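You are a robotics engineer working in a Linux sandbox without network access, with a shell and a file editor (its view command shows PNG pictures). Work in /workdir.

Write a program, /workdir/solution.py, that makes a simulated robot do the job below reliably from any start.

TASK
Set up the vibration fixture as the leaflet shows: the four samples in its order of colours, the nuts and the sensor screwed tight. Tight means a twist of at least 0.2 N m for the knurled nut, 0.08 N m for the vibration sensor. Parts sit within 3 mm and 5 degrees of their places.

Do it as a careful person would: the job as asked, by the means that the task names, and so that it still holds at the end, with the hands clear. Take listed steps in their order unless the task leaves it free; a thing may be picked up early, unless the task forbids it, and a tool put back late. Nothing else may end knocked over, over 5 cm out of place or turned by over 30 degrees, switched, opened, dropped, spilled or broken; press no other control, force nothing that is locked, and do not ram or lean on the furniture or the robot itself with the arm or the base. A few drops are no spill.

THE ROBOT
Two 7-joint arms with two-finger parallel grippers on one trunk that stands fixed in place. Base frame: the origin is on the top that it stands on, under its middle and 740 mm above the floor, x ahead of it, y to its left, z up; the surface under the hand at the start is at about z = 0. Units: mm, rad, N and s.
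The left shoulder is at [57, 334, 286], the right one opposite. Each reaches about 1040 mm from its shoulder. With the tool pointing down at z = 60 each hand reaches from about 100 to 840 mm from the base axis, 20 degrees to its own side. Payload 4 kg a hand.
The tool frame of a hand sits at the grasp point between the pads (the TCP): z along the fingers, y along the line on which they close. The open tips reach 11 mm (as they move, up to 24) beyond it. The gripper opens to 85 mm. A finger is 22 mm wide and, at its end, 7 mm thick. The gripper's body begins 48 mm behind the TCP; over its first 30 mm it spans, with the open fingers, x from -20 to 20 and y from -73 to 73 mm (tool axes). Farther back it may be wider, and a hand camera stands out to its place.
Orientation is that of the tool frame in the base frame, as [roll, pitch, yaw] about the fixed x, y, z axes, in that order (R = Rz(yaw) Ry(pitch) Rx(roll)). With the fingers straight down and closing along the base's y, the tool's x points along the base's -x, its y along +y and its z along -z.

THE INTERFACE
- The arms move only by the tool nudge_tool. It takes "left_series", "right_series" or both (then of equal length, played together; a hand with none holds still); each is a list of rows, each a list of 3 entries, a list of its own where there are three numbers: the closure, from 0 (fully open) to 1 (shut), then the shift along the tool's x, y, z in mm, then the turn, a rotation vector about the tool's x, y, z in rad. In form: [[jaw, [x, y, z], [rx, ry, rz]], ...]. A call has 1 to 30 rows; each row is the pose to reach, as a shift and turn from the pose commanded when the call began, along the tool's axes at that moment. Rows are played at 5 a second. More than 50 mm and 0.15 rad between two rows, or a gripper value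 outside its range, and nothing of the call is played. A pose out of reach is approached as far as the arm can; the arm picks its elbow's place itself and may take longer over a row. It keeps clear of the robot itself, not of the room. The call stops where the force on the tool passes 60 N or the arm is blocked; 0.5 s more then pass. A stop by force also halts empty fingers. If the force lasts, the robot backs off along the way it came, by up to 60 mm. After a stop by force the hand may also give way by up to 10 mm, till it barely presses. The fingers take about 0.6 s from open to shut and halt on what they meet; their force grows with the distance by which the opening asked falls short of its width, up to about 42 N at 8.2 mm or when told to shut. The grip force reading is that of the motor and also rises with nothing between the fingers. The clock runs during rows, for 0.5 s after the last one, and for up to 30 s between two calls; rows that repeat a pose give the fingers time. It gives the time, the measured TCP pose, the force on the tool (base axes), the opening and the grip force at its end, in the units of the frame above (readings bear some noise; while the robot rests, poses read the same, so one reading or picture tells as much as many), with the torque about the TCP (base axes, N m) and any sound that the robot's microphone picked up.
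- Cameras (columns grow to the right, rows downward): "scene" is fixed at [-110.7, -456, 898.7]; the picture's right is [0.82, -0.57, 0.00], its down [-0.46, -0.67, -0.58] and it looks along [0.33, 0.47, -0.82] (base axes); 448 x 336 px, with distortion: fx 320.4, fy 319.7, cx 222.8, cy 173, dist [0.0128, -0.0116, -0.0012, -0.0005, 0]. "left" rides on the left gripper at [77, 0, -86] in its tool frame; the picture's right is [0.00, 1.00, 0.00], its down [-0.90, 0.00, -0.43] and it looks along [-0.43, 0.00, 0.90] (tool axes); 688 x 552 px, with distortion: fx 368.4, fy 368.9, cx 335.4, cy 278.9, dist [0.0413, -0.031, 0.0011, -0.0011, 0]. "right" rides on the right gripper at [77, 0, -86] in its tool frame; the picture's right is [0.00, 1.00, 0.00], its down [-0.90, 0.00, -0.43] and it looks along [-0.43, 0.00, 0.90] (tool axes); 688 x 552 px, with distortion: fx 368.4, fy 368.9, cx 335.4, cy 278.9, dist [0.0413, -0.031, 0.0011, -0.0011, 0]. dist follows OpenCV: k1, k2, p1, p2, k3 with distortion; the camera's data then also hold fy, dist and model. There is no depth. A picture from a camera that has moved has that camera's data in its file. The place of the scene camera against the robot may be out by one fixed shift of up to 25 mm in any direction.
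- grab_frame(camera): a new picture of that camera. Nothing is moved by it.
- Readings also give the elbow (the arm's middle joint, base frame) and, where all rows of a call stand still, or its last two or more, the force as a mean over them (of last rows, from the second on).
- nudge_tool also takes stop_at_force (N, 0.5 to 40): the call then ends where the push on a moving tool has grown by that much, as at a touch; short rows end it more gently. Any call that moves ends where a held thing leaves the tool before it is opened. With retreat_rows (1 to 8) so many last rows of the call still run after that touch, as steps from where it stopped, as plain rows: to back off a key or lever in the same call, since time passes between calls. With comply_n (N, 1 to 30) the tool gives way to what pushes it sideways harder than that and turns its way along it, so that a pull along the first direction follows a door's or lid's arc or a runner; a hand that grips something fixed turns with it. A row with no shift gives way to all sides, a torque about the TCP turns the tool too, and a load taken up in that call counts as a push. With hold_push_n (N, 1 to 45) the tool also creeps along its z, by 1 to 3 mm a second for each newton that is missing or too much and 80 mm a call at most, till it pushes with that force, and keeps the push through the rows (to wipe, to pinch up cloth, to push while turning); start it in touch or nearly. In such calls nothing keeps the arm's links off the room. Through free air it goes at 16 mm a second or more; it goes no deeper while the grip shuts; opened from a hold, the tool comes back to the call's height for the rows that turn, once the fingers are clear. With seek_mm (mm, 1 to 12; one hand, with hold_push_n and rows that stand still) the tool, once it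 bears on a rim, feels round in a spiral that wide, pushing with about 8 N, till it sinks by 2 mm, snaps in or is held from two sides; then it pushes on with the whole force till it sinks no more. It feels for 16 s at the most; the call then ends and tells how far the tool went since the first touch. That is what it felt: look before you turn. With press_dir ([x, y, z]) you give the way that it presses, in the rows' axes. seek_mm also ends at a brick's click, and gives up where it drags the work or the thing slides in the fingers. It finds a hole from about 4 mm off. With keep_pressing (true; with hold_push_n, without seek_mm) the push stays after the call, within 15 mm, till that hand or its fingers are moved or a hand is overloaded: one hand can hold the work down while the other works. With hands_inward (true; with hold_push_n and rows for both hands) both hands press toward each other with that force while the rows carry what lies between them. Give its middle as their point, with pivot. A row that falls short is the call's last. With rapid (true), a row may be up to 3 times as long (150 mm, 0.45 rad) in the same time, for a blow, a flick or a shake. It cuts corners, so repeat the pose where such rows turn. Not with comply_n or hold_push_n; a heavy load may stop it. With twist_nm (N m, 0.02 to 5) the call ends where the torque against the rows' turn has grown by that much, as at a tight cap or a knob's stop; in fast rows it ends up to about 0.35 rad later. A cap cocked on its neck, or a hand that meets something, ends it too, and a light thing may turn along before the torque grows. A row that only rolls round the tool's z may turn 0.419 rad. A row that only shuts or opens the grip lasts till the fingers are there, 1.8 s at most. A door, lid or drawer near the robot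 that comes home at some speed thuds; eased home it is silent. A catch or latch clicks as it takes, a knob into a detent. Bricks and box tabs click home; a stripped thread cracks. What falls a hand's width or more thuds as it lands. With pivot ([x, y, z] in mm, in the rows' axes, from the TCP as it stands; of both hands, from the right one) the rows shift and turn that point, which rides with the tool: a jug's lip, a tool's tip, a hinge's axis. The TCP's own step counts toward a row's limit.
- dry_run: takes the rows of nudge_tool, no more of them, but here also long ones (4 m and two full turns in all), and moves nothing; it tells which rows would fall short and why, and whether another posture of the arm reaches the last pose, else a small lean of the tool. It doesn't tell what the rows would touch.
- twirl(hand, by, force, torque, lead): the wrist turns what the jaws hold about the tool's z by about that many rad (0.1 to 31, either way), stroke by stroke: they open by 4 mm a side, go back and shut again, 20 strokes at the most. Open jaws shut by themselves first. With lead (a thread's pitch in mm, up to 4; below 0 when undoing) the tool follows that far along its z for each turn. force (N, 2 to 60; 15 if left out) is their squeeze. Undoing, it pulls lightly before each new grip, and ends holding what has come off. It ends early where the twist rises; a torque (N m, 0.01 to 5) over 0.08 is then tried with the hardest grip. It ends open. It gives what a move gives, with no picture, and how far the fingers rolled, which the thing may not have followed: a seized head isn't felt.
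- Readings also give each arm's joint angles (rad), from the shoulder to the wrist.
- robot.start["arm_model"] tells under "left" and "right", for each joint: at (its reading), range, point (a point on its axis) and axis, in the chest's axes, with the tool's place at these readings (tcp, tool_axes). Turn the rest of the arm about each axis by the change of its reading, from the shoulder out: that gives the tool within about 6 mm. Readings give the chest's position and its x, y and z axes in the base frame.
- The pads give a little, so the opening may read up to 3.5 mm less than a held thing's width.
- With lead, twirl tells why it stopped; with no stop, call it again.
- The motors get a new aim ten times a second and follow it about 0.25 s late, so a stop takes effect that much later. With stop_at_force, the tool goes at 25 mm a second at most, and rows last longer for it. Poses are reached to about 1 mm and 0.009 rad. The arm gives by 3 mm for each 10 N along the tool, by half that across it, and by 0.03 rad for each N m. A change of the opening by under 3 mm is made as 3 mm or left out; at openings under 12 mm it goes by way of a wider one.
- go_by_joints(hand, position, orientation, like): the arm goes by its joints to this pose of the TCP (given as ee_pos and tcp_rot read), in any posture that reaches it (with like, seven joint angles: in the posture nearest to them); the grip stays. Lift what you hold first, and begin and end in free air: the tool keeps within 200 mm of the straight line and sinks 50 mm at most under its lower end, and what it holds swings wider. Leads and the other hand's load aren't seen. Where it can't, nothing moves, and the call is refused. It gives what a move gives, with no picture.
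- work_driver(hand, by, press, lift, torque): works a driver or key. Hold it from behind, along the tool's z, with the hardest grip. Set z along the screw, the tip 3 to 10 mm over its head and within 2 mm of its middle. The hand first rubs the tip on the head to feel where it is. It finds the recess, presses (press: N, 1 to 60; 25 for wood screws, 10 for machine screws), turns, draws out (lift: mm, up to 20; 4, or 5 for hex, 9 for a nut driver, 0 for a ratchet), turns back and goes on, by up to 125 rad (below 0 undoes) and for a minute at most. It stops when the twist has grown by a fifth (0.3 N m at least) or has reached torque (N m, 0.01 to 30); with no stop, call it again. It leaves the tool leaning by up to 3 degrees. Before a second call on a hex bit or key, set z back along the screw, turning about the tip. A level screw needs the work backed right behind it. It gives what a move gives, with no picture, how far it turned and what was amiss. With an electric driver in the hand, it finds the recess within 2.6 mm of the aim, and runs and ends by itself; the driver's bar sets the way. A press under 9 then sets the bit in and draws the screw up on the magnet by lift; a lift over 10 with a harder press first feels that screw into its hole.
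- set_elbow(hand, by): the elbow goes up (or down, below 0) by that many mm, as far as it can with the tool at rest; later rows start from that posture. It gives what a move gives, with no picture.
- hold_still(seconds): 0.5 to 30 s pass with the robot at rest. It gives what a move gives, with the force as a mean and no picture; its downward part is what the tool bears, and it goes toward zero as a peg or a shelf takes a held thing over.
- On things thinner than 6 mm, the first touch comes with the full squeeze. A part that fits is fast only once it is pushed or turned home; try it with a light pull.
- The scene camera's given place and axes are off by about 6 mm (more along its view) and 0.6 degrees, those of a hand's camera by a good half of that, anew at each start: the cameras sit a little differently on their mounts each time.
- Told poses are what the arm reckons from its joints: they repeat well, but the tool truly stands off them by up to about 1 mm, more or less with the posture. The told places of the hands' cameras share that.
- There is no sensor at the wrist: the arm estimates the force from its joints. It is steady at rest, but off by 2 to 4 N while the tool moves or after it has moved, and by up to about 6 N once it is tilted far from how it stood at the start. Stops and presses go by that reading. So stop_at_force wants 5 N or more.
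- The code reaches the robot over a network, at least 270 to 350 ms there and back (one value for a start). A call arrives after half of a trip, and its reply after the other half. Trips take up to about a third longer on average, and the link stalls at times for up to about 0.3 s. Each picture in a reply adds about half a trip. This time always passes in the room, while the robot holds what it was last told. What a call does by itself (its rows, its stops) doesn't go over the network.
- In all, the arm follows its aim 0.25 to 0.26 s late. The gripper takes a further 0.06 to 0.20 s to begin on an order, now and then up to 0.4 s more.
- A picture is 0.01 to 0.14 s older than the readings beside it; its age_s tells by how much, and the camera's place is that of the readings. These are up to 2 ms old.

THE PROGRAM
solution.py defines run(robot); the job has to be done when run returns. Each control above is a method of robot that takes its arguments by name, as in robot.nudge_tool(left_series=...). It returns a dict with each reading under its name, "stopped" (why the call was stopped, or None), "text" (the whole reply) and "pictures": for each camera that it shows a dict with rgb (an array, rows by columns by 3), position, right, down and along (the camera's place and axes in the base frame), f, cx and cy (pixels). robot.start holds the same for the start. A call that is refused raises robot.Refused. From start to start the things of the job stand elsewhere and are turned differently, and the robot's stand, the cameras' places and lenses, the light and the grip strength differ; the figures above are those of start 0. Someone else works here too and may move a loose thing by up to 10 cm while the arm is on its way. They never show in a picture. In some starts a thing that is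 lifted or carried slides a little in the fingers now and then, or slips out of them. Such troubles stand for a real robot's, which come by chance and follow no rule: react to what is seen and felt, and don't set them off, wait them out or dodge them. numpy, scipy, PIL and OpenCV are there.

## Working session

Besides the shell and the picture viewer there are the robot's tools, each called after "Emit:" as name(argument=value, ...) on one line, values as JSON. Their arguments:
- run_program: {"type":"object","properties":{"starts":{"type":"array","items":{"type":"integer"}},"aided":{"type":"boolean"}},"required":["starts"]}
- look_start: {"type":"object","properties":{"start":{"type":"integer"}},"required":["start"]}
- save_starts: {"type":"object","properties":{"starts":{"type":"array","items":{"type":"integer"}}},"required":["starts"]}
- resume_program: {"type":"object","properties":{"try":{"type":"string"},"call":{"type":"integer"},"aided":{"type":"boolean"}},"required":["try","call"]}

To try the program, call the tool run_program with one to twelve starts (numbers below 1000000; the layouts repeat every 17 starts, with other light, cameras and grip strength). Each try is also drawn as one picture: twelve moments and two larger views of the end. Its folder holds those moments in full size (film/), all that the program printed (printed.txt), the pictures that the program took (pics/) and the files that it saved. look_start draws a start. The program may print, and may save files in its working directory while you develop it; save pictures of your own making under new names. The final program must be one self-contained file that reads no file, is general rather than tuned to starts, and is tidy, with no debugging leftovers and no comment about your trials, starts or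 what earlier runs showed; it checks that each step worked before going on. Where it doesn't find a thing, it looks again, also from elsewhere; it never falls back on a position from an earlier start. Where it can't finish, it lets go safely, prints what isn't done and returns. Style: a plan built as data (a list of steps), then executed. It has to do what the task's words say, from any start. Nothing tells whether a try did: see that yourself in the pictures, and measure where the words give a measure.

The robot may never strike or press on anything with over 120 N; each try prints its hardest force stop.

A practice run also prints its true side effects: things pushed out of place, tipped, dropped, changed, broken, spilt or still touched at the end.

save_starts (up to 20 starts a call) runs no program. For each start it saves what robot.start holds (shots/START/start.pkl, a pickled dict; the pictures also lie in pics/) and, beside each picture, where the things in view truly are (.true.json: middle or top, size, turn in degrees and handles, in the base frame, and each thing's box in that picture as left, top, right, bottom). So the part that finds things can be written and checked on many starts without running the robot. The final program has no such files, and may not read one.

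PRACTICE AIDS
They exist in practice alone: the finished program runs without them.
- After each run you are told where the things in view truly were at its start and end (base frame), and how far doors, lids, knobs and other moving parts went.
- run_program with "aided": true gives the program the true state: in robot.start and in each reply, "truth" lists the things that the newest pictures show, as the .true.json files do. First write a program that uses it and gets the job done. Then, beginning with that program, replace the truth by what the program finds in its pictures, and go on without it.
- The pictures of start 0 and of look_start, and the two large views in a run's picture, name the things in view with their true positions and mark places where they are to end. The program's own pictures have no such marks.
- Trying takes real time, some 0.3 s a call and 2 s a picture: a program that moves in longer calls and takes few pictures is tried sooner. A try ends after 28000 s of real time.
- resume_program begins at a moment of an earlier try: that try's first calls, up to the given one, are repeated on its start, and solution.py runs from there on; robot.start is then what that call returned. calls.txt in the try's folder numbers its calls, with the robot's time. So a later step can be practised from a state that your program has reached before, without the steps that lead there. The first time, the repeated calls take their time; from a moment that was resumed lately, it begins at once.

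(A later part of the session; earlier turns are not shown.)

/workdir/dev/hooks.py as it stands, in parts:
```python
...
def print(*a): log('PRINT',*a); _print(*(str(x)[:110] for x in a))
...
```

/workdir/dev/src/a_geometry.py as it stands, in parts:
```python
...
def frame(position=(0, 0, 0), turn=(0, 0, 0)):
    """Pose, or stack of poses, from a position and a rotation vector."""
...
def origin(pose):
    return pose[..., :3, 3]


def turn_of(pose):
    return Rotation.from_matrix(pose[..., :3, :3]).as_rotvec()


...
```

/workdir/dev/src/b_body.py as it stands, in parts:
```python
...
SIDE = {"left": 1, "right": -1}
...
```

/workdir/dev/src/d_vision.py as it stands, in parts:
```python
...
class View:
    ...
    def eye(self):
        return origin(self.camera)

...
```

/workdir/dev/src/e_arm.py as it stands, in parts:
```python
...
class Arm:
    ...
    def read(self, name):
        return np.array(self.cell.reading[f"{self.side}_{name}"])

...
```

```bash
cd /workdir; cat dev/src/i_job.py; cat dev/hooks.py dev/x_steps.py dev/resume.py
```

```text
# ---------------------------------------------------------------------------------------------
# Fitting parts
# ---------------------------------------------------------------------------------------------

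@dataclass(eq=False)
class Seat:
    """A part's place on the fixture."""
    kind: str
    pose: np.ndarray            # in the plate's frame
    depth: float                # how far above its place the part first meets the fixture
    pitch: float = 0.0          # of its thread
    torque: float = 0.0
    base: "Seat" = None         # the part that it sits on, if that is a better guide than the plate
    part: Part = None

    def way(self, tool):
        """The poses that the tool goes through, from the seat outwards."""
        turned_on = [tool @ about(z=angle) for angle in (1.6, 0.8) if self.pitch]
        return [*turned_on, tool, shift(z=self.depth + 20) @ tool]


def seat_in(view, seat):
    """The seat's pose as this very picture shows it."""
    arm, cell = view.arm, view.arm.cell
    screens = [] if arm.load is None else placed(view.tool @ arm.hold, arm.load.shape.boxes)
    base = seat.base and seat.base.part
    plate, support = fit_edges([view], PLATE, cell.plate, (1.2, 1.2, 0.6, 0.003, 0.003, 0.008), cell.plate[:3, :3],
                               screens + cell.part_boxes())
    plate = plate if support > 0.4 else cell.plate
    if base:
        pose, support = fit_edges([view], base.shape, plate @ seat.base.pose, (0.4, 0.4, 0.1, 0, 0, 0.02),
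                                  screens=screens + cell.part_boxes(but=[base]))
        plate = pose @ inv(seat.base.pose) if support > 0.4 else plate
    return plate @ seat.pose


def offset_from_seat(view, seat, guess, spread):
    """Finds the seat's part near `guess`, a pose relative to the seat. Gives the seat's pose and that offset."""
    cell, home = view.arm.cell, seat_in(view, seat)
    pose, support = fit_edges([view], seat.part.shape, home @ guess, spread, home[:3, :3],
                              cell.screens() + cell.part_boxes(but=[seat.part]))
    if support < 0.4:
        raise Trouble(f"the {seat.kind} can't be seen in its place")
    return home, inv(home) @ pose


def line_up(arm, seat, like):
    """Brings the held part just over its seat. Gives the tool's pose with the part at home."""
    for attempt in range(4):
        home = seat_in(look_at_load(arm), seat) @ like @ inv(arm.hold)
        distance, angle = gap(arm.hold, arm.grip.hold)
        if distance > 6 or angle > 0.2:
            raise Trouble(f"the {seat.kind} has slid in the fingers")
        error = (origin(home) - origin(arm.tool))[:2]
        arm.line(shift(z=seat.depth + 3) @ home, step=8.0)
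        if attempt and norm(error) < 1:
            break
    return home


def bring(cell, seat):
    """Brings a part to just over the seat. Gives the arm, and the turn of the part that it counts on."""
    arm = fetch(cell, seat)
    like = at_seat(arm, arm.load, seat)[arm.grip].like
    arm.travel(*seat.way(cell.plate @ seat.pose @ like @ inv(arm.hold))[::-1])
    return arm, like


def leave(arm):
    """Takes the open hand up from a seat. Gives its view of it."""
    arm.rise(135)
    arm.set_opening(FULL_OPENING)
    return arm.look()


def confirm(cell, seat, views):
    """Makes sure that the part is in its seat, if need be by more looks. If it is not, it counts as lost."""
    part = seat.part
    guess = inv(cell.plate @ seat.pose) @ part.pose
    for index in range(3):
        if index == len(views):
            views.append(cell.view_of(origin(part.pose), 200, unlike=views))
        with suppress(Trouble):
            _, offset = offset_from_seat(views[index], seat, guess, (1.5, 1.5, 0.7, 0.01, 0.01, 0.01))
            distance, angle = gap(guess, offset)
            if distance < 2.8 and angle < 0.08:
                part.fitted = True
                return
    part.lose()
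    seat.part = None
    raise Trouble(f"the {seat.kind} is not in its place")


def put_in(cell, seat):
    if seat.part:
        return confirm(cell, seat, [])
    arm, like = bring(cell, seat)
    for attempt in range(6):
        home = line_up(arm, seat, like)
        aside = shift(*RANDOM.normal(0, 0.6 * (attempt > 1), 2))
        arm.line(shift(z=seat.depth - 3) @ aside @ home, shift(z=-2.5) @ home, step=3.0, stop_at_force=TOUCH)
        if origin(arm.tool)[2] - origin(home)[2] < 4:
            break
        arm.line(shift(z=seat.depth + 8) @ home, step=5.0, stop_at_force=15)
    else:
        raise Trouble(f"the {seat.kind} does not go home")
    seat.part = arm.load
    let_go(arm, arm.grip.width + 5)
    seat.part.pose = cell.plate @ seat.pose @ like
    confirm(cell, seat, [leave(arm)])


# ---------------------------------------------------------------------------------------------
# Screwing
# ---------------------------------------------------------------------------------------------

class Screwing:
    """A hand at a threaded part. Heights are above the seat; angles count clockwise from the hand's first pose."""

    def __init__(self, arm, seat, part, home, height):
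        self.arm, self.seat, self.height, self.angle = arm, seat, height, 0.0
        self.axis, self.hold = origin(home), next(grip for grip in part.grips if grip.fits)
        self.yaw = station(arm.aim)[3]
        angles = np.arange(-22, 23) * 0.2
        tools = np.array([self.tool(angle, 0) for angle in angles])
        centres, radii = hand_balls(self.hold.width + 9)
        around = [other for other in arm.cell.parts if other.fitted] + [part]
        things = arm.cell.walls() + arm.cell.part_boxes(but=around) + arm.robot_around(at_rest=False)
        rolls = np.unwrap(postures(arm.side, tools)[0][:, len(SWIVELS) // 2, 6])
        rolls += arm.read("joint angles")[6] - rolls[22]
        barred = angles[(clearance(apply(tools, centres), radii, things) < 6) | (np.abs(rolls) > 2.3)]
        self.last = min(barred[barred > 0], default=4.6) - 0.2
        self.first = max(max(barred[barred < 0], default=-4.6) + 0.2, self.last - 4.2)

    def tool(self, angle, height):
        above = height + origin(inv(self.hold.hold))[2]
        return shift(*self.axis) @ shift(z=above) @ pointing_down(self.yaw - angle)

    def roll(self, angle, sink=0.0, **options):
        count = int(abs(angle) / 0.38) + 1
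        shares = np.r_[np.arange(1, count + 1) / count, 1][:, None]
        stopped = self.arm.play(self.arm.aim @ frame(shares * (0, 0, sink), shares * (0, 0, angle)), **options)
        self.follow(self.angle + angle / (1 + stopped))
        return stopped

    def follow(self, about_here):
        self.angle = about_here + wrap(self.yaw - station(self.arm.aim)[3] - about_here)

    def measure(self):
        home, offset = offset_from_seat(self.arm.look(), self.seat, shift(z=self.height), (0.1, 0.1, 1.5, 0, 0, 0))
        self.axis, self.height = origin(home), origin(offset)[2]
        self.seat.part.pose = self.arm.cell.plate @ self.seat.pose @ shift(z=self.height)

    def wind_back(self):
        """Opens, turns back, and sets the hand by the part as the camera shows it now."""
        self.arm.set_opening(self.hold.width + 9)
        self.roll(self.first - self.angle)
        self.measure()
        if gap(self.arm.aim, self.tool(self.angle, self.height))[0] > 0.7:
            self.arm.line(self.tool(self.angle, self.height))

    def run_down(self, gap_left):
        stopped = False
        for _ in range(20):
            self.wind_back()
            if self.height < (2.5 if stopped else gap_left + 0.2):
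                return
            sink = min(self.height - gap_left, (self.last - self.angle) * self.seat.pitch / (2 * PI))
            self.arm.set_opening(self.hold.width - 3)
            stopped = self.roll(2 * PI * sink / self.seat.pitch, sink, twist_nm=0.5)
            self.height -= sink
        raise Trouble(f"the {self.seat.kind} does not run down its thread")

    def twirl(self):
        reply = self.arm.skill("twirl", by=min(self.last - self.first, 3.0), force=20, torque=self.seat.torque,
                               lead=self.seat.pitch)
        self.follow(self.first + 1.5)
        return reply["stopped"] or "twist" in reply["text"] or "torque" in reply["text"]


def start_thread(cell, seat):
    arm, like = bring(cell, seat)
    for _ in range(4):
        home = line_up(arm, seat, like)
        arm.line(shift(z=seat.depth - 5) @ home, step=1.5, stop_at_force=TOUCH)
        hand = Screwing(arm, seat, arm.load, home @ arm.hold, seat.depth)
        hand.roll(hand.last, hold_push_n=TOUCH)
        hand.height = origin(arm.tool)[2] - origin(home)[2]
        if hand.height < seat.depth - 1.8 or arm.line(shift(z=10) @ arm.aim, step=1.5, stop_at_force=TOUCH + 3):
            seat.part = arm.load
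            let_go(arm, arm.grip.width + 9)
            return hand
        hand.roll(-hand.angle)
    raise Trouble(f"the {seat.kind} does not take its thread")


def reach_for(cell, seat):
    """Brings an open hand round the part that is on this thread."""
    part = seat.part
    found = {arm: at_seat(arm, part, seat) for arm in cell.arms.values()}
    _, arm, grip, _ = cheapest(found, found)
    if arm is None:
        raise NoWay(f"no hand can get at the {seat.kind}")
    height = origin(inv(cell.plate @ seat.pose) @ part.pose)[2]
    tool = cell.plate @ seat.pose @ shift(z=height) @ found[arm][grip].like @ inv(grip.hold)
    arm.travel(shift(z=35) @ tool, tool)
    arm.set_opening(grip.width + 12)
    hand = Screwing(arm, seat, part, cell.plate @ seat.pose, height)
    hand.measure()
    if arm.line(hand.tool(0, hand.height + 20), hand.tool(0, hand.height), step=5.0, stop_at_force=TOUCH + 3):
        raise Trouble(f"the fingers met something on their way to the {seat.kind}")
    return hand


def screw_on(cell, seat):
    """Starts the part on its thread and runs it down to just short of its seat."""
    hand = reach_for(cell, seat) if seat.part else start_thread(cell, seat)
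    hand.run_down(0.6)
    seat.part.fitted = True
    leave(hand.arm)


def tighten(cell, seat):
    hand = reach_for(cell, seat)
    for _ in range(8):
        hand.wind_back()
        if hand.twirl():
            break
    else:
        raise Trouble(f"the {seat.kind} does not come tight")
    hand.wind_back()
    hand.twirl()
    hand.wind_back()
    leave(hand.arm)


# ---------------------------------------------------------------------------------------------
# The job
# ---------------------------------------------------------------------------------------------

def plan(colours):
    """The leaflet's steps, each an action and the seat that it is about. A bar rocks on the samples,
    so both of its nuts are run down before either is tightened."""
    rows = (STUD_U, -STUD_U)
    saddles = [Seat("saddle", shift(u, 0, 10) @ ASIDE, STUD_TOP) for u in rows]
    samples = [Seat(f"{colour} sample", shift(0, v, 22.7), 22) for colour, v in zip(colours, VEES)]
    bars = [Seat("bar", shift(u, 0, 37.7) @ ASIDE, STUD_TOP - 31.7) for u in rows]
    nuts = [Seat("nut", shift(u, v, 51.2), STUD_TOP - 43.7, pitch=1.35, torque=0.35) for u, v in STUDS]
    block_seat = Seat("block", shift(*BLOCK_AT, 10) @ ASIDE, 12)
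    sensor_seat = Seat("sensor", shift(*BLOCK_AT, 33), 7, pitch=1.0, torque=0.15, base=block_seat)
    tag_seat = Seat("tag", shift(*SLOT_AT, 22.5) @ ASIDE, 15)
    return [*((put_in, seat) for seat in saddles + samples + bars),
            *((screw_on, seat) for seat in nuts),
            *((tighten, seat) for seat in nuts),
            (put_in, block_seat), (screw_on, sensor_seat), (tighten, sensor_seat), (put_in, tag_seat)]


def get_bearings(cell):
    """Finds the plate, calibrates the cameras, reads the leaflet and finds the parts. Gives the colours' order."""
    for arm in cell.arms.values():
        arm.rise(385)
    views = cell.find_plate()
    cell.find_leaflet(views)
    for arm in sorted(cell.arms.values(), key=lambda arm: arm.parked):
        views += cell.calibrate_camera(arm)
    colours = cell.read_leaflet(views)
    cell.search(cell.table_points(), 440, views)
    return colours


def carry_out(cell, action, seat):
    for tries_left in range(5, -1, -1):
        try:
            return action(cell, seat)
        except Trouble as trouble:
            print(f"{seat.kind}: {trouble}")
            recover(cell)
            if not tries_left:
                raise




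import re,time,pickle,traceback,os,base64,zlib
np.set_printoptions(precision=2,suppress=True,linewidth=200)
LOG=open('log.txt','w'); T0=time.time(); PICS=[]; NCALL=[0]; TAG_=['']; FITS=[]; CELL=[None]
_print=print
def log(*a): _print(f'[{time.time()-T0:5.0f}]',*a,file=LOG,flush=True)
def p6(T): return f"{origin(T)} {np.degrees(turn_of(T))}"
_call=Cell.call
def _logged(s,control,**k):
    t=time.time(); NCALL[0]+=1; CELL[0]=s
    opts={a:b for a,b in k.items() if 'series' not in a and a not in('like','orientation')}; n=''.join(a[0]+str(len(b)) for a,b in k.items() if 'series' in a)
    try: r=_call(s,control,**k)
    except Trouble as e: log(NCALL[0],control,'REFUSED',e); raise
    h='left' if 'left_series' in k or k.get('hand')=='left' else 'right'
    if control=='grab_frame':
        p=dict(r['pictures'][k['camera']],hand=k['camera'],tag=TAG_[0],call=NCALL[0],truth=r.get('truth'),mount=s.arms[k['camera']].mount if k['camera'] in SIDE else None,reading={a:b for a,b in s.reading.items() if a not in('pictures','truth')})
        p['png']=cv2.imencode('.png',p.pop('rgb'))[1]; PICS.append(p)
        log(NCALL[0],'PIC',len(PICS)-1,k['camera'])
    elif control=='dry_run':
        if 'fall short' in r['text']: log(NCALL[0],'dry',r['text'][:100])
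    else:
        extra=' '.join(l for l in r['text'].split('\n') if not l.startswith(('left_','right_','chest','time_s')))[:600] if (r['stopped'] or control!='nudge_tool' or 'seek_mm' in k or 'sound' in r['text'] or 'heard' in r['text']) else ''
        extra=re.sub(r"(left|right) joints allow a turn about the tool's z of: \[[^]]*\]",'',extra).replace("left joints allow a turn about the tool's z of",'').replace("right joints allow a turn about the tool's z of",'').replace('the commanded pose now lies on the row\'s line, as far along as the tool got','')
        log(NCALL[0],control[:5],n,opts or '',f"t={r['time_s']:.0f}",np.array(r[h+'_ee_pos']),'F',np.array(r[h+'_wrist_force']),'M',np.array(r[h+'_moment']),'w',r[h+'_grip_width'],extra.replace('\n',' '))
    return r
Cell.call=_logged
SHAPES={id(v):k for k,v in list(globals().items()) if isinstance(v,Shape)}
_fit=fit_edges
def fit_edges(views,shape,pose,spread,axes=np.eye(3),screens=()):
    r=_fit(views,shape,pose,spread,axes,screens)
    if len(views)==1 and TAG_[0] and getattr(views[0],'index',-1)==len(PICS)-1:
        name=SHAPES.get(id(shape),'sample'); d=r[0]@inv(pose)
        FITS.append((len(PICS)-1,name,pose,r[0],r[1],spread,axes,list(map(tuple,screens))))
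        log('    fit',name,axes.T@(origin(r[0])-origin(pose)),np.degrees(axes.T@turn_of(d)),f'{r[1]:.2f}')
    return r
_look=Arm.look
def _look2(s):
    v=_look(s); v.index=len(PICS)-1; return v
Arm.look=_look2
def wrap_log(name,show=lambda *a,**k:''):
    f=globals()[name]
    def g(*a,**k):
        log('>',name,show(*a,**k))
        try: return f(*a,**k)
        except Trouble as e: log('< TROUBLE',name,e); raise
    g.__name__=name; globals()[name]=g
wrap_log('take',lambda arm,part,grip:f'{arm.side} {part.name} {origin(part.pose).round()} grip {part.grips.index(grip)}')
wrap_log('put_down',lambda arm,pose:p6(pose))
wrap_log('line_up'); wrap_log('recover'); wrap_log('leave'); wrap_log('confirm')
_m=Screwing.measure
def _m2(s):
    h=s.height; _m(s); log(f'  HEIGHT {h:.2f} -> {s.height:.2f} range {s.first:.1f} {s.last:.1f}')
Screwing.measure=_m2
_nm=next_move
def next_move(c,seat):
    t=time.process_time(); p,m=_nm(c,seat); log(f'  move cost {m.cost:.1f} stop {m.stop is not None} {time.process_time()-t:.0f}s'); return p,m
_s=Cell.search
def _s2(c,*a):
    L=c.lost(); _s(c,*a); log('  SEARCH',[(p.name,None if p.pose is None else origin(p.pose).round().tolist()) for p in L])
Cell.search=_s2
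def print(*a): log('PRINT',*a); _print(*(str(x)[:110] for x in a))
def save_pics():
    c=CELL[0]
    pickle.dump(PICS,open('pics.pkl','wb')); pickle.dump(FITS,open('fits.pkl','wb')); pickle.dump(STATES,open('states.pkl','wb'))
    pickle.dump(dict(plate=c.plate,leaflet=c.leaflet,mounts={h:a.mount for h,a in c.arms.items()}),open('cell.pkl','wb'))
STATES={}
def dump_state(c,colours,steps,k):
    STATES[k]=dict(call=NCALL[0],k=k,colours=colours,plate=c.plate,leaflet=c.leaflet,holder=c.holder,
        arms={h:(a.mount,a.table_colour,a.closure) for h,a in c.arms.items()},
        parts=[(p.pose,p.last_seen,p.handled,p.fitted,p.seen_as is p.shape) for p in c.parts],
        seats=[None if s.part is None else c.parts.index(s.part) for _,s in steps])
def load_state(c,S):
    c.plate,c.leaflet,c.holder=S['plate'],S['leaflet'],S['holder']; NCALL[0]=S['call']
    c.working=next((a for a in c.arms.values() if not a.parked),None)
    for h,a in c.arms.items(): a.mount,a.table_colour,a.closure=S['arms'][h]
    for p,(p.pose,p.last_seen,p.handled,p.fitted,bare) in zip(c.parts,S['parts']):
        if bare: p.seen_as=p.shape
    steps=plan(S['colours'])
    for (_,s),i in zip(steps,S['seats']): s.part=None if i is None else c.parts[i]
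    return S['colours'],steps,S['k']

_lal=look_at_load
def look_at_load(arm):
    try: return _lal(arm)
    finally:
        T=PICS[-1]['truth']
        if T and arm.load is not None:
            P=arm.tool@arm.hold; e=apply(P,[(arm.load.shape.corners.min(0)+arm.load.shape.corners.max(0))/2])[0]; t=min(T,key=lambda t:norm(t['centre']-e))
            log('  HOLD',origin(arm.hold)-origin(arm.grip.hold),np.degrees(turn_of(arm.hold@inv(arm.grip.hold))),'true-est',t['name'],arm.tool[:3,:3].T@(t['centre']-e),'tilt',t['tilt'])
def run(robot):
    c=Cell(robot); CELL[0]=c
    try:
        if 'RESUME' in globals(): colours,steps,k0=load_state(c,pickle.loads(base64.b64decode(RESUME)))
        else:
            colours=get_bearings(c); steps=plan(colours); k0=0
            log('plate',p6(c.plate),[p6(a.mount) for a in c.arms.values()],colours)
            for p in c.parts: log('part',p.name,None if p.pose is None else origin(p.pose).round())
        for k,(action,seat) in list(enumerate(steps))[k0:globals().get('LAST',99)]:
            dump_state(c,colours,steps,k); TAG_[0]=f'{k} {seat.kind}'; log('=== STEP',k,seat.kind,'call',NCALL[0])
            carry_out(c,action,seat); save_pics()
        dump_state(c,colours,steps,k+1)
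    except Exception as e:
        log(traceback.format_exc()); print('FAIL',TAG_[0],repr(e))
    finally: save_pics()
import sys,pickle,base64
S=pickle.load(open(f'/workdir/runs/{sys.argv[1]}/states.pkl','rb'))[int(sys.argv[2])]
open('/workdir/dev/resume_data.py','w').write(f'RESUME={base64.b64encode(pickle.dumps(S))!r}\nLAST={sys.argv[3] if len(sys.argv)>3 else 99}\n'); print('resume at call',S['call'])
```

```bash
cd /workdir; cat dev/lib.py; ls runs; ls runs/013_start0; cat start0/pics/000_left.json
```

```text
import glob,pickle,sys,json,time
for f in sorted(glob.glob('/workdir/dev/src/[a-d]*.py')): exec(compile(open(f).read(),f,'exec'))
from PIL import Image,ImageDraw
np.set_printoptions(precision=2,suppress=True,linewidth=200)
class A:
    def __init__(s,side,m=np.zeros(6)): s.side=side; s.mount=frame(m[:3],m[3:6]); s.table_colour=None
def mkview(p,arms,screens=[]):
    h=p['hand'];r=p['reading']
    v=View(p,arms[h],frame(r[h+'_ee_pos'],Rotation.from_euler('xyz',r[h+'_tcp_rot']).as_rotvec()),r[h+'_grip_width'],screens); v.tag=p.get('tag'); return v
def overlay(v,shape,pose,size=480,pad=1.15,gamma=1,centre=None,half=None,draw=True,text=''):
    pts,_=shape.outline(apply(inv(pose),[v.eye])[0]); pts=apply(pose,pts); u=v.project(pts); ok=v.shows(pts)
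    c=(u.min(0)+u.max(0))/2 if centre is None else v.project(np.array(centre,float)); h=int(max(np.ptp(u,axis=0))/2*pad)+3 if half is None else half
    x0,y0=int(c[0])-h,int(c[1])-h; z=size/(2*h)
    im=Image.fromarray((255*(v.rgb/255.)**gamma).astype(np.uint8)).crop((x0,y0,x0+2*h,y0+2*h)).resize((size,size),Image.BICUBIC); d=ImageDraw.Draw(im)
    if draw:
        for x,y in (u[ok]-[x0,y0]+.5)*z: d.ellipse((x-1,y-1,x+1,y+1),fill=(255,0,255))
    d.text((3,3),text,fill=(255,0,0))
    return im
def sheet(ims,out,cols):
    w,h=ims[0].size; W=Image.new('RGB',(w*cols,h*((len(ims)+cols-1)//cols)))
    for i,im in enumerate(ims): W.paste(im,((i%cols)*w,(i//cols)*h))
    W.save(out)
def truth_pose(t):
    n=t['name']; c=np.array(t['centre']); y=np.radians(t['yaw'])
    if 'mated' in n: return sample_shape(n.split()[0]), shift(c[0],c[1],13.5)@about(z=y+PI/2)
    if n=='vee saddle': return SADDLE, shift(*c)@about(z=y)
    if n=='clamp bar': return BAR, shift(*c)@about(z=y)
    if n=='knurled nut': return NUT, shift(c[0],c[1],7.5)
    if n=='sensor block': return BLOCK, shift(c[0],c[1],10)@about(z=y)
    if n=='lot tag': return TAG, shift(c[0],c[1],30.5)@about(z=y)
    if n=='tag holder': return HOLDER, shift(c[0],c[1],0)@about(z=y)
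    if n=='leaflet': return LEAFLET, shift(c[0],c[1],0)@about(z=y+PI/2)@shift(-96)
    if n=='vibration sensor': return SENSOR, shift(c[0],c[1],9.5)@about(z=y)@about(y=PI/2)@shift(z=-3.5)
def start_views(k):
    st=pickle.load(open(f'/workdir/shots/{k}/start.pkl','rb'))
    arms={h:A(h) for h in SIDE}
    V=[mkview(dict(st['pictures'][h],hand=h,reading=st),arms) for h in SIDE]
    T={}
    for h in('left','right','scene'):
        for t in json.load(open(f'/workdir/shots/{k}/pics/000_{h}.true.json'))['things']: T[t['name'],tuple(t['centre'])]=t
    return V,list(T.values())
for f in sorted(glob.glob('/workdir/dev/src/[e-z]*.py')): exec(compile(open(f).read(),f,'exec'))
def load_pics(run):
    P=pickle.load(open(f'/workdir/runs/{run}/pics.pkl','rb'))
    for p in P:
        if 'png' in p: p['rgb']=cv2.imdecode(p['png'],cv2.IMREAD_UNCHANGED)
    return P
class Fake:
    class Refused(Exception): pass
    def __init__(s,r): s.start=r
def load_cell(run,index=-1):
    P=load_pics(run); d=pickle.load(open(f'/workdir/runs/{run}/cell.pkl','rb'))
    c=Cell(Fake(P[index]['reading'])); c.plate,c.leaflet=d['plate'],d['leaflet']; V=[]
    for h,m in d['mounts'].items(): c.arms[h].mount=m
    for p in P:
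        if p['hand']=='scene': V.append(None); continue
        c.reading=p['reading']; a=c.arms[p['hand']]
        v=View(p,a,a.tool,a.opening,a.robot_around(at_rest=False)+a.links()[:2]); v.tag=p['tag']; v.reading=p['reading']; v.call=p['call']; v.truth=p['truth']; V.append(v)
    c.reading=P[index]['reading']
    c.truth=list({(t['name'],tuple(np.round(np.array(t['centre'])/8))):t for p in P for t in p['truth'] or []}.values())
    return c,V
def topmap(c,V,step=2.5):
    u,v=np.mgrid[560:-520:-step,800:-800:-step]; P=apply(c.plate,np.c_[u.ravel(),v.ravel(),np.full(u.size,-18.)])
    acc=np.zeros(u.shape+(3,)); W=np.zeros(u.shape)
    for w in V:
        px=w.project(P).reshape(u.shape+(2,)); ok=(px>3).all(-1)&(px<(684,548)).all(-1)
        d=norm(P-w.eye,axis=1).reshape(u.shape); wt=ok*read_at(w.sight(0,placed(c.leaflet,LEAFLET_STAND[:1])),px)*((w.eye[2]/d)**8*(300/d)**2)
        acc+=wt[...,None]*read_at(w.rgb,px); W+=wt
    im=Image.fromarray((acc/(W[...,None]+1e-9)).astype(np.uint8)); d=ImageDraw.Draw(im)
    (f,r),(b,l)=TABLE_AREA; d.rectangle([(800-l)/step,(560-b)/step,(800-r)/step,(560-f)/step],outline='red')
    return im
NAMES={'vee saddle':'saddle','clamp bar':'bar','knurled nut':'nut','sensor block':'block','lot tag':'tag','vibration sensor':'sensor'}
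def nm(t): return NAMES.get(t['name'],t['name'].replace('mated pair','sample'))
def truth_cell(k):
    V,T=start_views(k); st=pickle.load(open(f'/workdir/shots/{k}/start.pkl','rb'))
    c=Cell(Fake(st)); x,y,a={2:(249,-200,0),8:(250,100,0),15:(200,-130,0),6:(318,105,-45),16:(318,105,-45)}.get(k,(300,50,0))
    c.plate=shift(x,y,18)@about(z=np.radians(a)); c.leaflet=c.plate@shift(175,100,-18)
    for t in T:
        if t['name']=='leaflet': c.leaflet=truth_pose(t)[1]
        p=next((p for p in c.parts if p.name==nm(t) and p.pose is None),None)
        if p and all(q.pose is None or norm(origin(q.pose)-t['centre'])>12 for q in c.parts): p.pose=truth_pose(t)[1]
    return c
def draw_cell(c,s=0.55):
    im=Image.new('RGB',(int(1200*s),int(950*s)),'white'); d=ImageDraw.Draw(im)
    px=lambda P:np.c_[600-P[:,1],750-P[:,0]]*s
    def poly(P,col): d.polygon([tuple(q) for q in cv2.convexHull(px(P).astype(np.float32))[:,0]],outline=col)
    for b in c.screens()+MAST+column('left')+column('right'):
        a=np.arange(16)*PI/8; P=apply(b.pose,np.array(list(itertools.product((-1,1),repeat=3)))*b.half)
        poly((P[:,None]+b.radius*np.c_[np.cos(a),np.sin(a),0*a]).reshape(-1,3),'grey')
    for p in c.parts:
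        if p.pose is not None:
            for so in p.seen_as.solids: poly(apply(p.pose,so.points),{'steel':'purple','grey':'black','white':'cyan','yellow':'orange',None:'black'}.get(so.look,so.look))
    return im
def show_fits(run,idx,out='dev/m1.png',cols=3,scale=1.0):
    P=load_pics(run); F=pickle.load(open(f'/workdir/runs/{run}/fits.pkl','rb')); ims=[]
    for i in idx:
        p=P[i]; a=A(p['hand']); a.mount=p['mount']; v=mkview(p,{p['hand']:a})
        im=Image.fromarray(v.rgb).resize((int(688*scale),int(552*scale)),Image.BICUBIC); d=ImageDraw.Draw(im)
        for k,name,p0,p1,su,spread,axes,scr in F:
            if k==i:
                sh=globals().get(name) if name!='sample' else sample_shape('red')
                pts=apply(p1,sh.outline(apply(inv(p1),[v.eye])[0])[0]); pts=pts[v.shows(pts,[Box(*b) for b in scr])]
                for x,y in (v.project(pts)+.5)*scale: d.point((x,y),fill=(255,0,255) if name!='PLATE' else (0,200,0))
        im=im.rotate(180); ImageDraw.Draw(im).text((3,3),f'{i} {p["tag"]}',fill='red'); ims.append(im)
    sheet(ims,out,cols)
def state_cell(run,k=0):
    S=pickle.load(open(f'/workdir/runs/{run}/states.pkl','rb'))[k]; P=load_pics(run)
    c=Cell(Fake(min(P,key=lambda p:abs(p['call']-S['call']))['reading']))
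    c.plate,c.leaflet,c.holder=S['plate'],S['leaflet'],S['holder']
    for h,a in c.arms.items(): a.mount,a.table_colour,a.closure=S['arms'][h]
    for p,(p.pose,p.last_seen,p.handled,p.fitted,bare) in zip(c.parts,S['parts']):
        if bare: p.seen_as=p.shape
    return c
002_start10
003_start10
004_start10
005_start10
006_start10
007_start17
007_start19
008_start18
008_start21
008_start22
008_start23
008_start24
008_start25
008_start28
008_start32
008_start33
008_start36
009_start0
009_start11
009_start13
010_start0
010_start1
010_start13
010_start5
011_start0
011_start1
011_start13
011_start5
012_start0
012_start13
012_start4
012_start6
012_start7
012_start9
013_start0
013_start12
013_start4
013_start7
calls.txt
cell.pkl
film
film.png
fits.pkl
log.txt
pics
pics.pkl
printed.txt
solution.py
states.pkl
{"position": [329.8, 216.5, 447.2], "right": [-0.0, 1.0, -0.0004], "down": [0.9032, 0.0002, 0.4292], "along": [0.4292, -0.0003, -0.9032], "f": 368.4, "cx": 335.4, "cy": 278.9, "fy": 368.9, "dist": [0.0413, -0.031, 0.0011, -0.0011, 0], "model": "radial", "age_s": 0.117}
```

```bash
cd /workdir; cat > dev/t.py <<'E'
from lib import *
import os
for run in sorted(os.listdir('runs')):
    if run<'009': continue
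    P=pickle.load(open(f'runs/{run}/pics.pkl','rb'))
    for h in SIDE:
        M=[]
        for p in P:
            if p['hand']!=h: continue
            r=p['reading']; tool=frame(r[h+'_ee_pos'],Rotation.from_euler('xyz',r[h+'_tcp_rot']).as_rotvec())
            told=np.eye(4); told[:3]=np.c_[p['right'],p['down'],p['along'],p['position']]
            M.append(inv(tool)@told)
        M=np.array(M)
        if len(M)<8: continue
        N=np.eye(4); a=np.arctan2(.4292,.9032); N[:3]=np.c_[(0,1,0),(-np.cos(a),0,-np.sin(a)),(-np.sin(a),0,np.cos(a)),(77,0,-86)]
        D=M@inv(N); D2=np.array([inv(m) @N for m in M]); E=np.array([N@inv(m) for m in M])
        print(run,h,len(M),'tool-in-clean',origin(E).mean(0),origin(E).std(0),np.degrees(turn_of(E)).mean(0),np.degrees(turn_of(E)).std(0))
E
cd dev && python3 - <<'E'
import os; os.chdir('/workdir'); import sys; sys.path.insert(0,'dev'); exec(open('dev/t.py').read())
E
```

```text
009_start0 left 74 tool-in-clean [0.36 0.35 0.36] [0.57 0.49 0.28] [ 0.03  0.09 -0.01] [0.07 0.07 0.08]
009_start0 right 17 tool-in-clean [ 0.19 -0.03  0.43] [0.45 0.61 0.45] [-0.    0.1  -0.01] [0.07 0.06 0.09]
009_start11 left 9 tool-in-clean [0.2  0.16 0.31] [0.45 0.35 0.21] [-0.    0.07  0.  ] [0.05 0.05 0.1 ]
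009_start11 right 22 tool-in-clean [ 0.2  -0.13  0.33] [0.45 0.31 0.3 ] [ 0.02  0.09 -0.03] [0.06 0.06 0.08]
009_start13 left 26 tool-in-clean [0.09 0.13 0.21] [0.7  0.78 0.37] [ 0.    0.05 -0.1 ] [0.09 0.1  0.07]
009_start13 right 50 tool-in-clean [ 0.43 -0.1   0.31] [0.4  0.58 0.3 ] [ 0.02  0.03 -0.05] [0.07 0.1  0.06]
011_start0 left 36 tool-in-clean [0.39 0.29 0.42] [0.56 0.55 0.33] [ 0.01  0.05 -0.  ] [0.07 0.07 0.07]
011_start0 right 46 tool-in-clean [ 0.42 -0.01  0.36] [0.44 0.35 0.35] [-0.    0.06 -0.  ] [0.07 0.05 0.06]
011_start1 left 30 tool-in-clean [-0.03  0.03  0.26] [0.39 0.52 0.23] [ 0.03  0.05 -0.13] [0.09 0.07 0.07]
011_start1 right 48 tool-in-clean [ 0.22 -0.    0.35] [0.4  0.37 0.28] [ 0.02  0.06 -0.12] [0.05 0.05 0.07]
011_start13 left 42 tool-in-clean [0.27 0.51 0.3 ] [0.72 0.58 0.41] [-0.02  0.1  -0.08] [0.09 0.1  0.1 ]
011_start13 right 44 tool-in-clean [0.39 0.26 0.47] [0.46 0.49 0.34] [ 0.01  0.07 -0.07] [0.09 0.08 0.06]
011_start5 left 36 tool-in-clean [0.56 0.04 0.36] [0.57 0.58 0.29] [ 0.01  0.1  -0.03] [0.06 0.1  0.06]
011_start5 right 43 tool-in-clean [ 0.1  -0.12  0.42] [0.49 0.38 0.4 ] [ 0.02  0.06 -0.01] [0.05 0.05 0.06]
012_start0 left 35 tool-in-clean [0.53 0.23 0.45] [0.56 0.58 0.32] [ 0.02  0.05 -0.  ] [0.07 0.08 0.07]
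012_start0 right 43 tool-in-clean [ 0.46 -0.08  0.36] [0.44 0.42 0.28] [-0.01  0.07  0.01] [0.06 0.07 0.11]
012_start13 left 39 tool-in-clean [0.25 0.48 0.3 ] [0.73 0.59 0.3 ] [-0.    0.11 -0.08] [0.08 0.07 0.08]
012_start13 right 49 tool-in-clean [0.43 0.27 0.41] [0.43 0.58 0.33] [ 0.03  0.1  -0.06] [0.08 0.08 0.06]
012_start4 left 69 tool-in-clean [ 0.2  -0.07  0.43] [0.52 0.48 0.3 ] [ 0.02  0.1  -0.03] [0.08 0.1  0.06]
012_start4 right 15 tool-in-clean [ 0.38 -0.01  0.38] [0.38 0.39 0.23] [-0.02  0.06 -0.03] [0.05 0.07 0.06]
012_start6 left 45 tool-in-clean [0.23 0.06 0.29] [0.62 0.56 0.32] [-0.    0.08  0.  ] [0.07 0.06 0.1 ]
012_start6 right 34 tool-in-clean [0.39 0.17 0.31] [0.39 0.53 0.43] [-0.    0.05  0.04] [0.06 0.06 0.06]
012_start7 left 31 tool-in-clean [ 0.51 -0.21  0.38] [0.69 0.69 0.29] [ 0.01  0.08 -0.09] [0.07 0.08 0.11]
012_start7 right 69 tool-in-clean [0.37 0.33 0.49] [0.51 0.45 0.29] [-0.01  0.1  -0.08] [0.07 0.07 0.06]
012_start9 left 63 tool-in-clean [ 0.29 -0.28  0.53] [0.58 0.54 0.32] [ 0.    0.13 -0.12] [0.12 0.1  0.07]
012_start9 right 21 tool-in-clean [0.44 0.32 0.46] [0.49 0.45 0.48] [-0.02  0.05 -0.1 ] [0.11 0.08 0.08]
013_start0 left 151 tool-in-clean [-0.1  -0.23  0.33] [0.53 0.5  0.26] [-0.02  0.08 -0.05] [0.06 0.07 0.09]
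013_start0 right 51 tool-in-clean [ 0.51 -0.1   0.32] [0.42 0.39 0.31] [-0.01  0.05 -0.  ] [0.05 0.07 0.05]
013_start12 left 28 tool-in-clean [0.28 0.26 0.4 ] [0.59 0.55 0.33] [ 0.03  0.1  -0.11] [0.1  0.09 0.09]
013_start12 right 26 tool-in-clean [0.47 0.19 0.34] [0.36 0.44 0.27] [ 0.03  0.07 -0.1 ] [0.09 0.09 0.07]
013_start4 left 89 tool-in-clean [0.37 0.11 0.36] [0.51 0.41 0.31] [-0.01  0.05 -0.01] [0.09 0.09 0.06]
013_start4 right 17 tool-in-clean [ 0.33 -0.1   0.44] [0.33 0.5  0.29] [-0.    0.09 -0.02] [0.08 0.07 0.06]
013_start7 left 11 tool-in-clean [0.22 0.07 0.6 ] [0.66 0.48 0.66] [ 0.03  0.06 -0.1 ] [0.09 0.09 0.1 ]
013_start7 right 32 tool-in-clean [0.34 0.08 0.33] [0.61 0.52 0.35] [-0.01  0.07 -0.1 ] [0.09 0.07 0.07]
```

```bash
cd /workdir; grep -n "STEP" runs/013_start0/log.txt; awk '/=== STEP 8/,/=== STEP 9/' runs/013_start0/log.txt | cut -c1-220 | head -120
```

```text
89:[  215] === STEP 0 saddle call 99
133:[  259] === STEP 1 saddle call 124
181:[  295] === STEP 2 red sample call 146
252:[  341] === STEP 3 blue sample call 183
350:[  417] === STEP 4 white sample call 237
397:[  449] === STEP 5 green sample call 258
440:[  487] === STEP 6 bar call 282
482:[  521] === STEP 7 bar call 304
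523:[  554] === STEP 8 nut call 325
640:[  710] === STEP 9 nut call 394
753:[  868] === STEP 10 nut call 463
865:[ 1022] === STEP 11 nut call 531
980:[ 1163] === STEP 12 nut call 601
1023:[ 1264] === STEP 13 nut call 628
1067:[ 1370] === STEP 14 nut call 656
1109:[ 1472] === STEP 15 nut call 682
1152:[ 1601] === STEP 16 block call 709
1194:[ 1633] === STEP 17 sensor call 731
1337:[ 1813] === STEP 18 sensor call 815
1402:[ 1903] === STEP 19 tag call 851
[  554] === STEP 8 nut call 325
[  555]   move cost 1.0 stop False 1s
[  555] > take left nut [ 167. -154.    8.] grip 0
[  557] 327 nudge l6  t=632 [ 165.3 -154.9   91.1] F [1.  0.2 1.6] M [-0.13  0.16  0.11] w 85.3 
[  558] 328 PIC 80 left
[  558]     fit NUT [-0.11  0.72  0.  ] [0.   0.   1.68] 0.80
[  558]     fit NUT [0.33 0.45 0.  ] [0.   0.   1.37] 0.79
[  560] 329 nudge l2  t=635 [ 165.8 -153.3   91.8] F [0.2 0.2 0.8] M [-0.09  0.03 -0.04] w 40.3 
[  562] 330 nudge l16 {'stop_at_force': 10.0} t=639 [ 166.8 -152.9   28.1] F [0.3 1.  0.5] M [-0.18  0.02  0.02] w 40.3 
[  563] 331 PIC 81 left
[  563]     fit NUT [-0.09  0.18 -0.03] [0.   0.   0.02] 0.94
[  565] 332 nudge l2  t=641 [ 167.  -152.9   28.4] F [0.1 0.8 0.6] M [-0.16 -0.01  0.03] w 25.6 
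[  567] 333 nudge l6  t=643 [ 167.6 -151.9   93.8] F [ 0.8  1.3 -0.1] M [-0.26  0.06 -0.01] w 25.6 
[  568] 334 PIC 82 left
[  568]     fit NUT [ 0.01  0.05 -0.76] [-0.01 -0.36 -0.  ] 0.90
[  568]     fit NUT [-0.46  0.05 -0.01] [-0.01 -0.21 -0.  ] 0.88
[  568]   HOLD [0.89 0.05 0.66] [ 0.01 -0.21  0.  ] true-est knurled nut [0.2  0.31 0.16] tilt 1
[  573] 336 nudge l14  t=648 [331.4 146.6 118.8] F [-0.6 -0.3  1. ] M [-0.02 -0.23  0.11] w 25.6 
[  573] > line_up 
[  574] 337 PIC 83 left
[  574]     fit NUT [ 0.01 -0.48 -0.98] [-0.01  0.09  0.  ] 0.92
[  574]     fit NUT [-0.65 -0.49 -0.02] [-0.    0.38  0.  ] 0.87
[  574]   HOLD [ 1.54 -0.44  0.68] [0.01 0.17 0.  ] true-est knurled nut [-0.17  1.09  0.15] tilt 1
[  574]     fit PLATE [0.1  0.78 0.15] [0.08 0.   0.31] 0.83
[  576] 338 nudge l2  t=650 [330.  146.9 103.6] F [-0.3  1.   1.3] M [-0.18 -0.07  0.09] w 25.6 
[  577] 339 PIC 84 left
[  577]     fit NUT [ 0.01 -0.08  0.48] [-0.02  0.67  0.  ] 0.90
[  577]     fit NUT [ 0.48 -0.06 -0.01] [-0.02  0.1  -0.  ] 0.94
[  577]   HOLD [ 1.06 -0.5   0.69] [0.03 0.27 0.  ] true-est knurled nut [ 0.47  0.5  -0.09] tilt 0
[  577]     fit PLATE [-0.18  0.83  0.17] [0.04 0.14 0.37] 0.79
[  578] 340 nudge l1  t=651 [331.2 146.1 103.7] F [-0.5  1.4  0.9] M [-0.27 -0.02 -0.02] w 25.6 
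[  579] 341 PIC 85 left
[  579]     fit NUT [ 0.01 -0.06  0.03] [-0.02  0.4  -0.  ] 0.94
[  579]     fit NUT [ 0.11 -0.07 -0.01] [-0.02  0.11 -0.  ] 0.92
[  579]   HOLD [ 0.96 -0.57  0.7 ] [0.05 0.37 0.  ] true-est knurled nut [-0.13  0.15  0.  ] tilt 0
[  579]     fit PLATE [-0.11  0.95 -0.05] [0.02 0.15 0.41] 0.73
[  580] 342 nudge l1  t=653 [331.4 146.7 102.5] F [-0.8  0.1  0.6] M [-0.09 -0.17 -0.02] w 25.6 
[  582] 343 nudge l6 {'stop_at_force': 7.0} t=655 [331.3 146.8  97.4] F [-0.3  0.1  0.4] M [-0.03 -0.21  0.  ] w 25.6  stopped in row 6 (left hand): the force on the tool changed by as much as was asked; 
[  587] 344 nudge l7 {'hold_push_n': 7.0} t=659 [332.9 146.5  97. ] F [2.2 1.8 8.8] M [-0.33 -0.26  0.09] w 25.6 
[  589] 345 nudge l2  t=662 [332.9 146.5  97. ] F [-0.6  0.5  1.4] M [-0.21 -0.2   0.08] w 34.6 
[  590] 346 nudge l2  t=663 [332.9 146.5  97. ] F [-0.6  0.5  1.5] M [-0.2  -0.19  0.08] w 34.6 
[  593] 347 nudge l13  t=667 [331.  147.3  94.1] F [-0.3  2.3 -0.1] M [-0.52 -0.15  0.1 ] w 34.6 
[  594] 348 PIC 86 left
[  594]     fit PLATE [0.28 0.52 0.28] [0.03 0.02 0.19] 0.72
[  594]     fit NUT [ 0.   -0.01 -0.45] [-0. -0. -0.] 1.00
[  594]   HEIGHT 7.29 -> 6.85 range -2.2 2.0
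[  595] 349 nudge l1  t=668 [333.1 145.3  96.7] F [-0.8  2.1 -0.6] M [-0.56 -0.18 -0.06] w 34.6 
[  596] 350 nudge l2  t=670 [332.1 145.9  96.4] F [-2.  -0.5  0.9] M [-0.36 -0.16  0.04] w 25.6 
[  602] 351 nudge l13 {'twist_nm': 0.5} t=674 [331.6 146.   95.8] F [-6.3  1.   0.6] M [ 0.01  0.07 -0.07] w 25.2 
[  604] 352 nudge l2  t=676 [331.7 146.   95.9] F [0.6 1.  0.5] M [-0.19 -0.19 -0.06] w 34.6 
[  607] 353 nudge l13  t=680 [332.7 145.6  95.5] F [0.1 0.4 0.9] M [-0.16 -0.04  0.08] w 34.6 
[  608] 354 PIC 87 left
[  608]     fit PLATE [0.19 0.54 0.21] [0.04 0.03 0.18] 0.69
[  608]     fit NUT [-0.03 -0.    0.05] [0. 0. 0.] 0.97
[  608]   HEIGHT 5.94 -> 6.00 range -2.2 2.0
[  610] 355 nudge l2  t=682 [332.1 145.8  95.6] F [-3.  -0.3  1.2] M [-0.05 -0.1   0.06] w 25.2 
[  617] 356 nudge l13 {'twist_nm': 0.5} t=687 [332.2 146.3  95.1] F [-2.9  2.4  1.5] M [-0.13 -0.03  0.06] w 25.2 
[  618] 357 nudge l2  t=688 [333.1 145.6  95. ] F [-0.2  0.9  0.4] M [-0.25 -0.07 -0.02] w 34.6 
[  621] 358 nudge l13  t=692 [332.6 145.9  95.3] F [ 0.   1.7 -1.1] M [-0.29 -0.03  0.16] w 34.6 
[  622] 359 PIC 88 left
[  622]     fit PLATE [0.23 0.58 0.21] [0.05 0.01 0.15] 0.69
[  622]     fit NUT [-0.03 -0.    0.04] [0. 0. 0.] 0.96
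[  622]   HEIGHT 5.10 -> 5.14 range -2.2 2.0
[  623] 360 nudge l2  t=694 [332.2 145.8  95.2] F [-2.9  3.5 -0.1] M [-0.23 -0.18  0.08] w 25.2 
[  629] 361 nudge l13 {'twist_nm': 0.5} t=698 [332.  146.1  94.5] F [-6.8  0.9  2.1] M [-0.14  0.11 -0.09] w 25.2 
[  631] 362 nudge l2  t=700 [332.1 146.2  94.5] F [0.3 0.6 0.2] M [-0.03  0.11 -0.04] w 34.6 
[  634] 363 nudge l13  t=704 [332.6 145.2  93.8] F [0.8 2.  1.1] M [-0.32  0.06  0.09] w 34.6 
[  635] 364 PIC 89 left
[  635]     fit PLATE [0.18 0.56 0.22] [0.07 0.02 0.17] 0.69
[  635]     fit NUT [-0.04 -0.    0.09] [ 0. -0.  0.] 0.98
[  635]   HEIGHT 4.24 -> 4.33 range -2.2 2.0
[  637] 365 nudge l2  t=707 [332.2 145.9  94. ] F [-2.3  2.4  1.4] M [-0.09  0.01 -0.01] w 25.2 
[  643] 366 nudge l13 {'twist_nm': 0.5} t=711 [332.1 146.3  93.4] F [-3.6  2.9  0.9] M [-0.21  0.3  -0.09] w 25.2 
[  645] 367 nudge l2  t=713 [332.1 146.4  93.5] F [0.6 0.6 1.3] M [-0.23  0.08 -0.16] w 34.6 
[  648] 368 nudge l13  t=717 [332.7 146.3  92.3] F [-0.3 -0.3  0.6] M [ 0.09 -0.19 -0.02] w 34.6 
[  649] 369 PIC 90 left
[  649]     fit PLATE [0.18 0.42 0.23] [0.05 0.01 0.15] 0.69
[  649]     fit NUT [-0.02 -0.    0.06] [ 0. -0.  0.] 0.98
[  649]   HEIGHT 3.43 -> 3.49 range -2.2 2.0
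[  651] 370 nudge l2  t=720 [332.2 146.3  92.6] F [-3.3  1.3  2.8] M [ 0.08 -0.22 -0.05] w 25.2 
[  657] 371 nudge l13 {'twist_nm': 0.5} t=724 [331.6 146.   91.7] F [-5.   0.6  1. ] M [-0.13 -0.05  0.03] w 25.2 
[  659] 372 nudge l2  t=726 [331.6 146.   91.7] F [0.1 1.2 1.2] M [-0.2  -0.09 -0.03] w 34.6 
[  662] 373 nudge l13  t=730 [332.9 145.4  92.2] F [0.3 0.4 1.5] M [-0.11 -0.13  0.01] w 34.6 
[  663] 374 PIC 91 left
[  663]     fit PLATE [0.25 0.29 0.27] [0.05 0.02 0.19] 0.69
[  663]     fit NUT [-0.03 -0.    0.1 ] [-0.  0. -0.] 0.98
[  663]   HEIGHT 2.58 -> 2.69 range -2.2 2.0
[  665] 375 nudge l2  t=733 [332.2 146.   92.3] F [-1.4 -1.   1.3] M [-0.19 -0.08  0.  ] w 25.2 
[  672] 376 nudge l13 {'twist_nm': 0.5} t=737 [331.8 145.9  91.2] F [-7.4  0.2  1.6] M [ 0.04 -0.04 -0.01] w 25.2 
[  676] 377 nudge l2  t=739 [332.  145.9  91.2] F [-0.4  0.2  0.7] M [ 0.03 -0.12  0.02] w 34.6 
[  678] 378 nudge l13  t=743 [332.9 145.5  91.5] F [1.1 0.6 0.6] M [-0.17  0.07  0.06] w 34.6 
[  679] 379 PIC 92 left
[  679]     fit PLATE [0.36 0.67 0.22] [0.05 0.03 0.19] 0.68
[  679]     fit NUT [-0.02 -0.    0.11] [0. 0. 0.] 1.00
[  679]   HEIGHT 1.78 -> 1.89 range -2.2 2.0
[  680] 380 nudge l1  t=745 [333.2 146.6  91.3] F [1.1 1.1 0.5] M [-0.21  0.03  0.05] w 34.6 
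[  682] 381 nudge l2  t=747 [332.  146.6  91.1] F [0.3 1.4 0.9] M [-0.27  0.02 -0.03] w 25.2 
[  689] 382 nudge l13 {'twist_nm': 0.5} t=751 [331.2 146.   90.1] F [-5.9 -0.3  0.7] M [0.09 0.23 0.05] w 25.2 
[  692] 383 nudge l2  t=753 [331.3 146.   90.1] F [0.7 0.4 1.1] M [0.07 0.03 0.11] w 34.6 
[  695] 384 nudge l13  t=758 [332.9 146.7  90.5] F [-0.4  0.5  1.1] M [-0.15 -0.12 -0.05] w 34.6 
[  695] 385 PIC 93 left
[  696]     fit PLATE [0.27 0.4  0.24] [0.03 0.01 0.18] 0.70
[  696]     fit NUT [-0.01 -0.01  0.05] [0. 0. 0.] 0.92
[  696]   HEIGHT 0.99 -> 1.03 range -2.2 2.0
[  697] 386 nudge l2  t=760 [331.9 146.8  90.7] F [-2.3  2.2  1.8] M [-0.1  -0.14 -0.1 ] w 25.2 
[  702] 387 nudge l7 {'twist_nm': 0.5} t=762 [332.6 145.5  89.7] F [-3.9 -1.7 -0.2] M [-0.22 -0.2  -0.05] w 25.2 
[  704] 388 nudge l2  t=764 [332.9 146.8  89.7] F [-0.5  0.5  0.3] M [-0.24 -0.32 -0.01] w 34.6 
[  705] 389 nudge l7  t=766 [332.6 146.2  89.7] F [0.8 0.3 0.1] M [-0.03 -0.06  0.08] w 34.6 
[  706] 390 PIC 94 left
[  706]     fit PLATE [0.12 0.63 0.21] [0.05 0.01 0.16] 0.71
[  706]     fit NUT [-0.01 -0.01  0.06] [-0. -0.  0.] 0.90
[  706]   HEIGHT 0.60 -> 0.66 range -2.2 2.0
[  706] > leave 
[  707] 391 nudge l3 {'stop_at_force': 15} t=768 [332.8 146.5 104.4] F [0.3 0.9 0.5] M [-0.12 -0.07 -0.09] w 34.6 
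[  708] 392 nudge l2  t=769 [333.2 146.6 136. ] F [-0.8  0.5  0.9] M [-0.18 -0.19 -0.07] w 34.6 
[  709] 393 nudge l2  t=771 [333.2 146.7 135.5] F [-0.8  0.4  0.4] M [-0.16 -0.18 -0.06] w 85.0 
[  710] 394 PIC 95 left
[  710] === STEP 9 nut call 394
```

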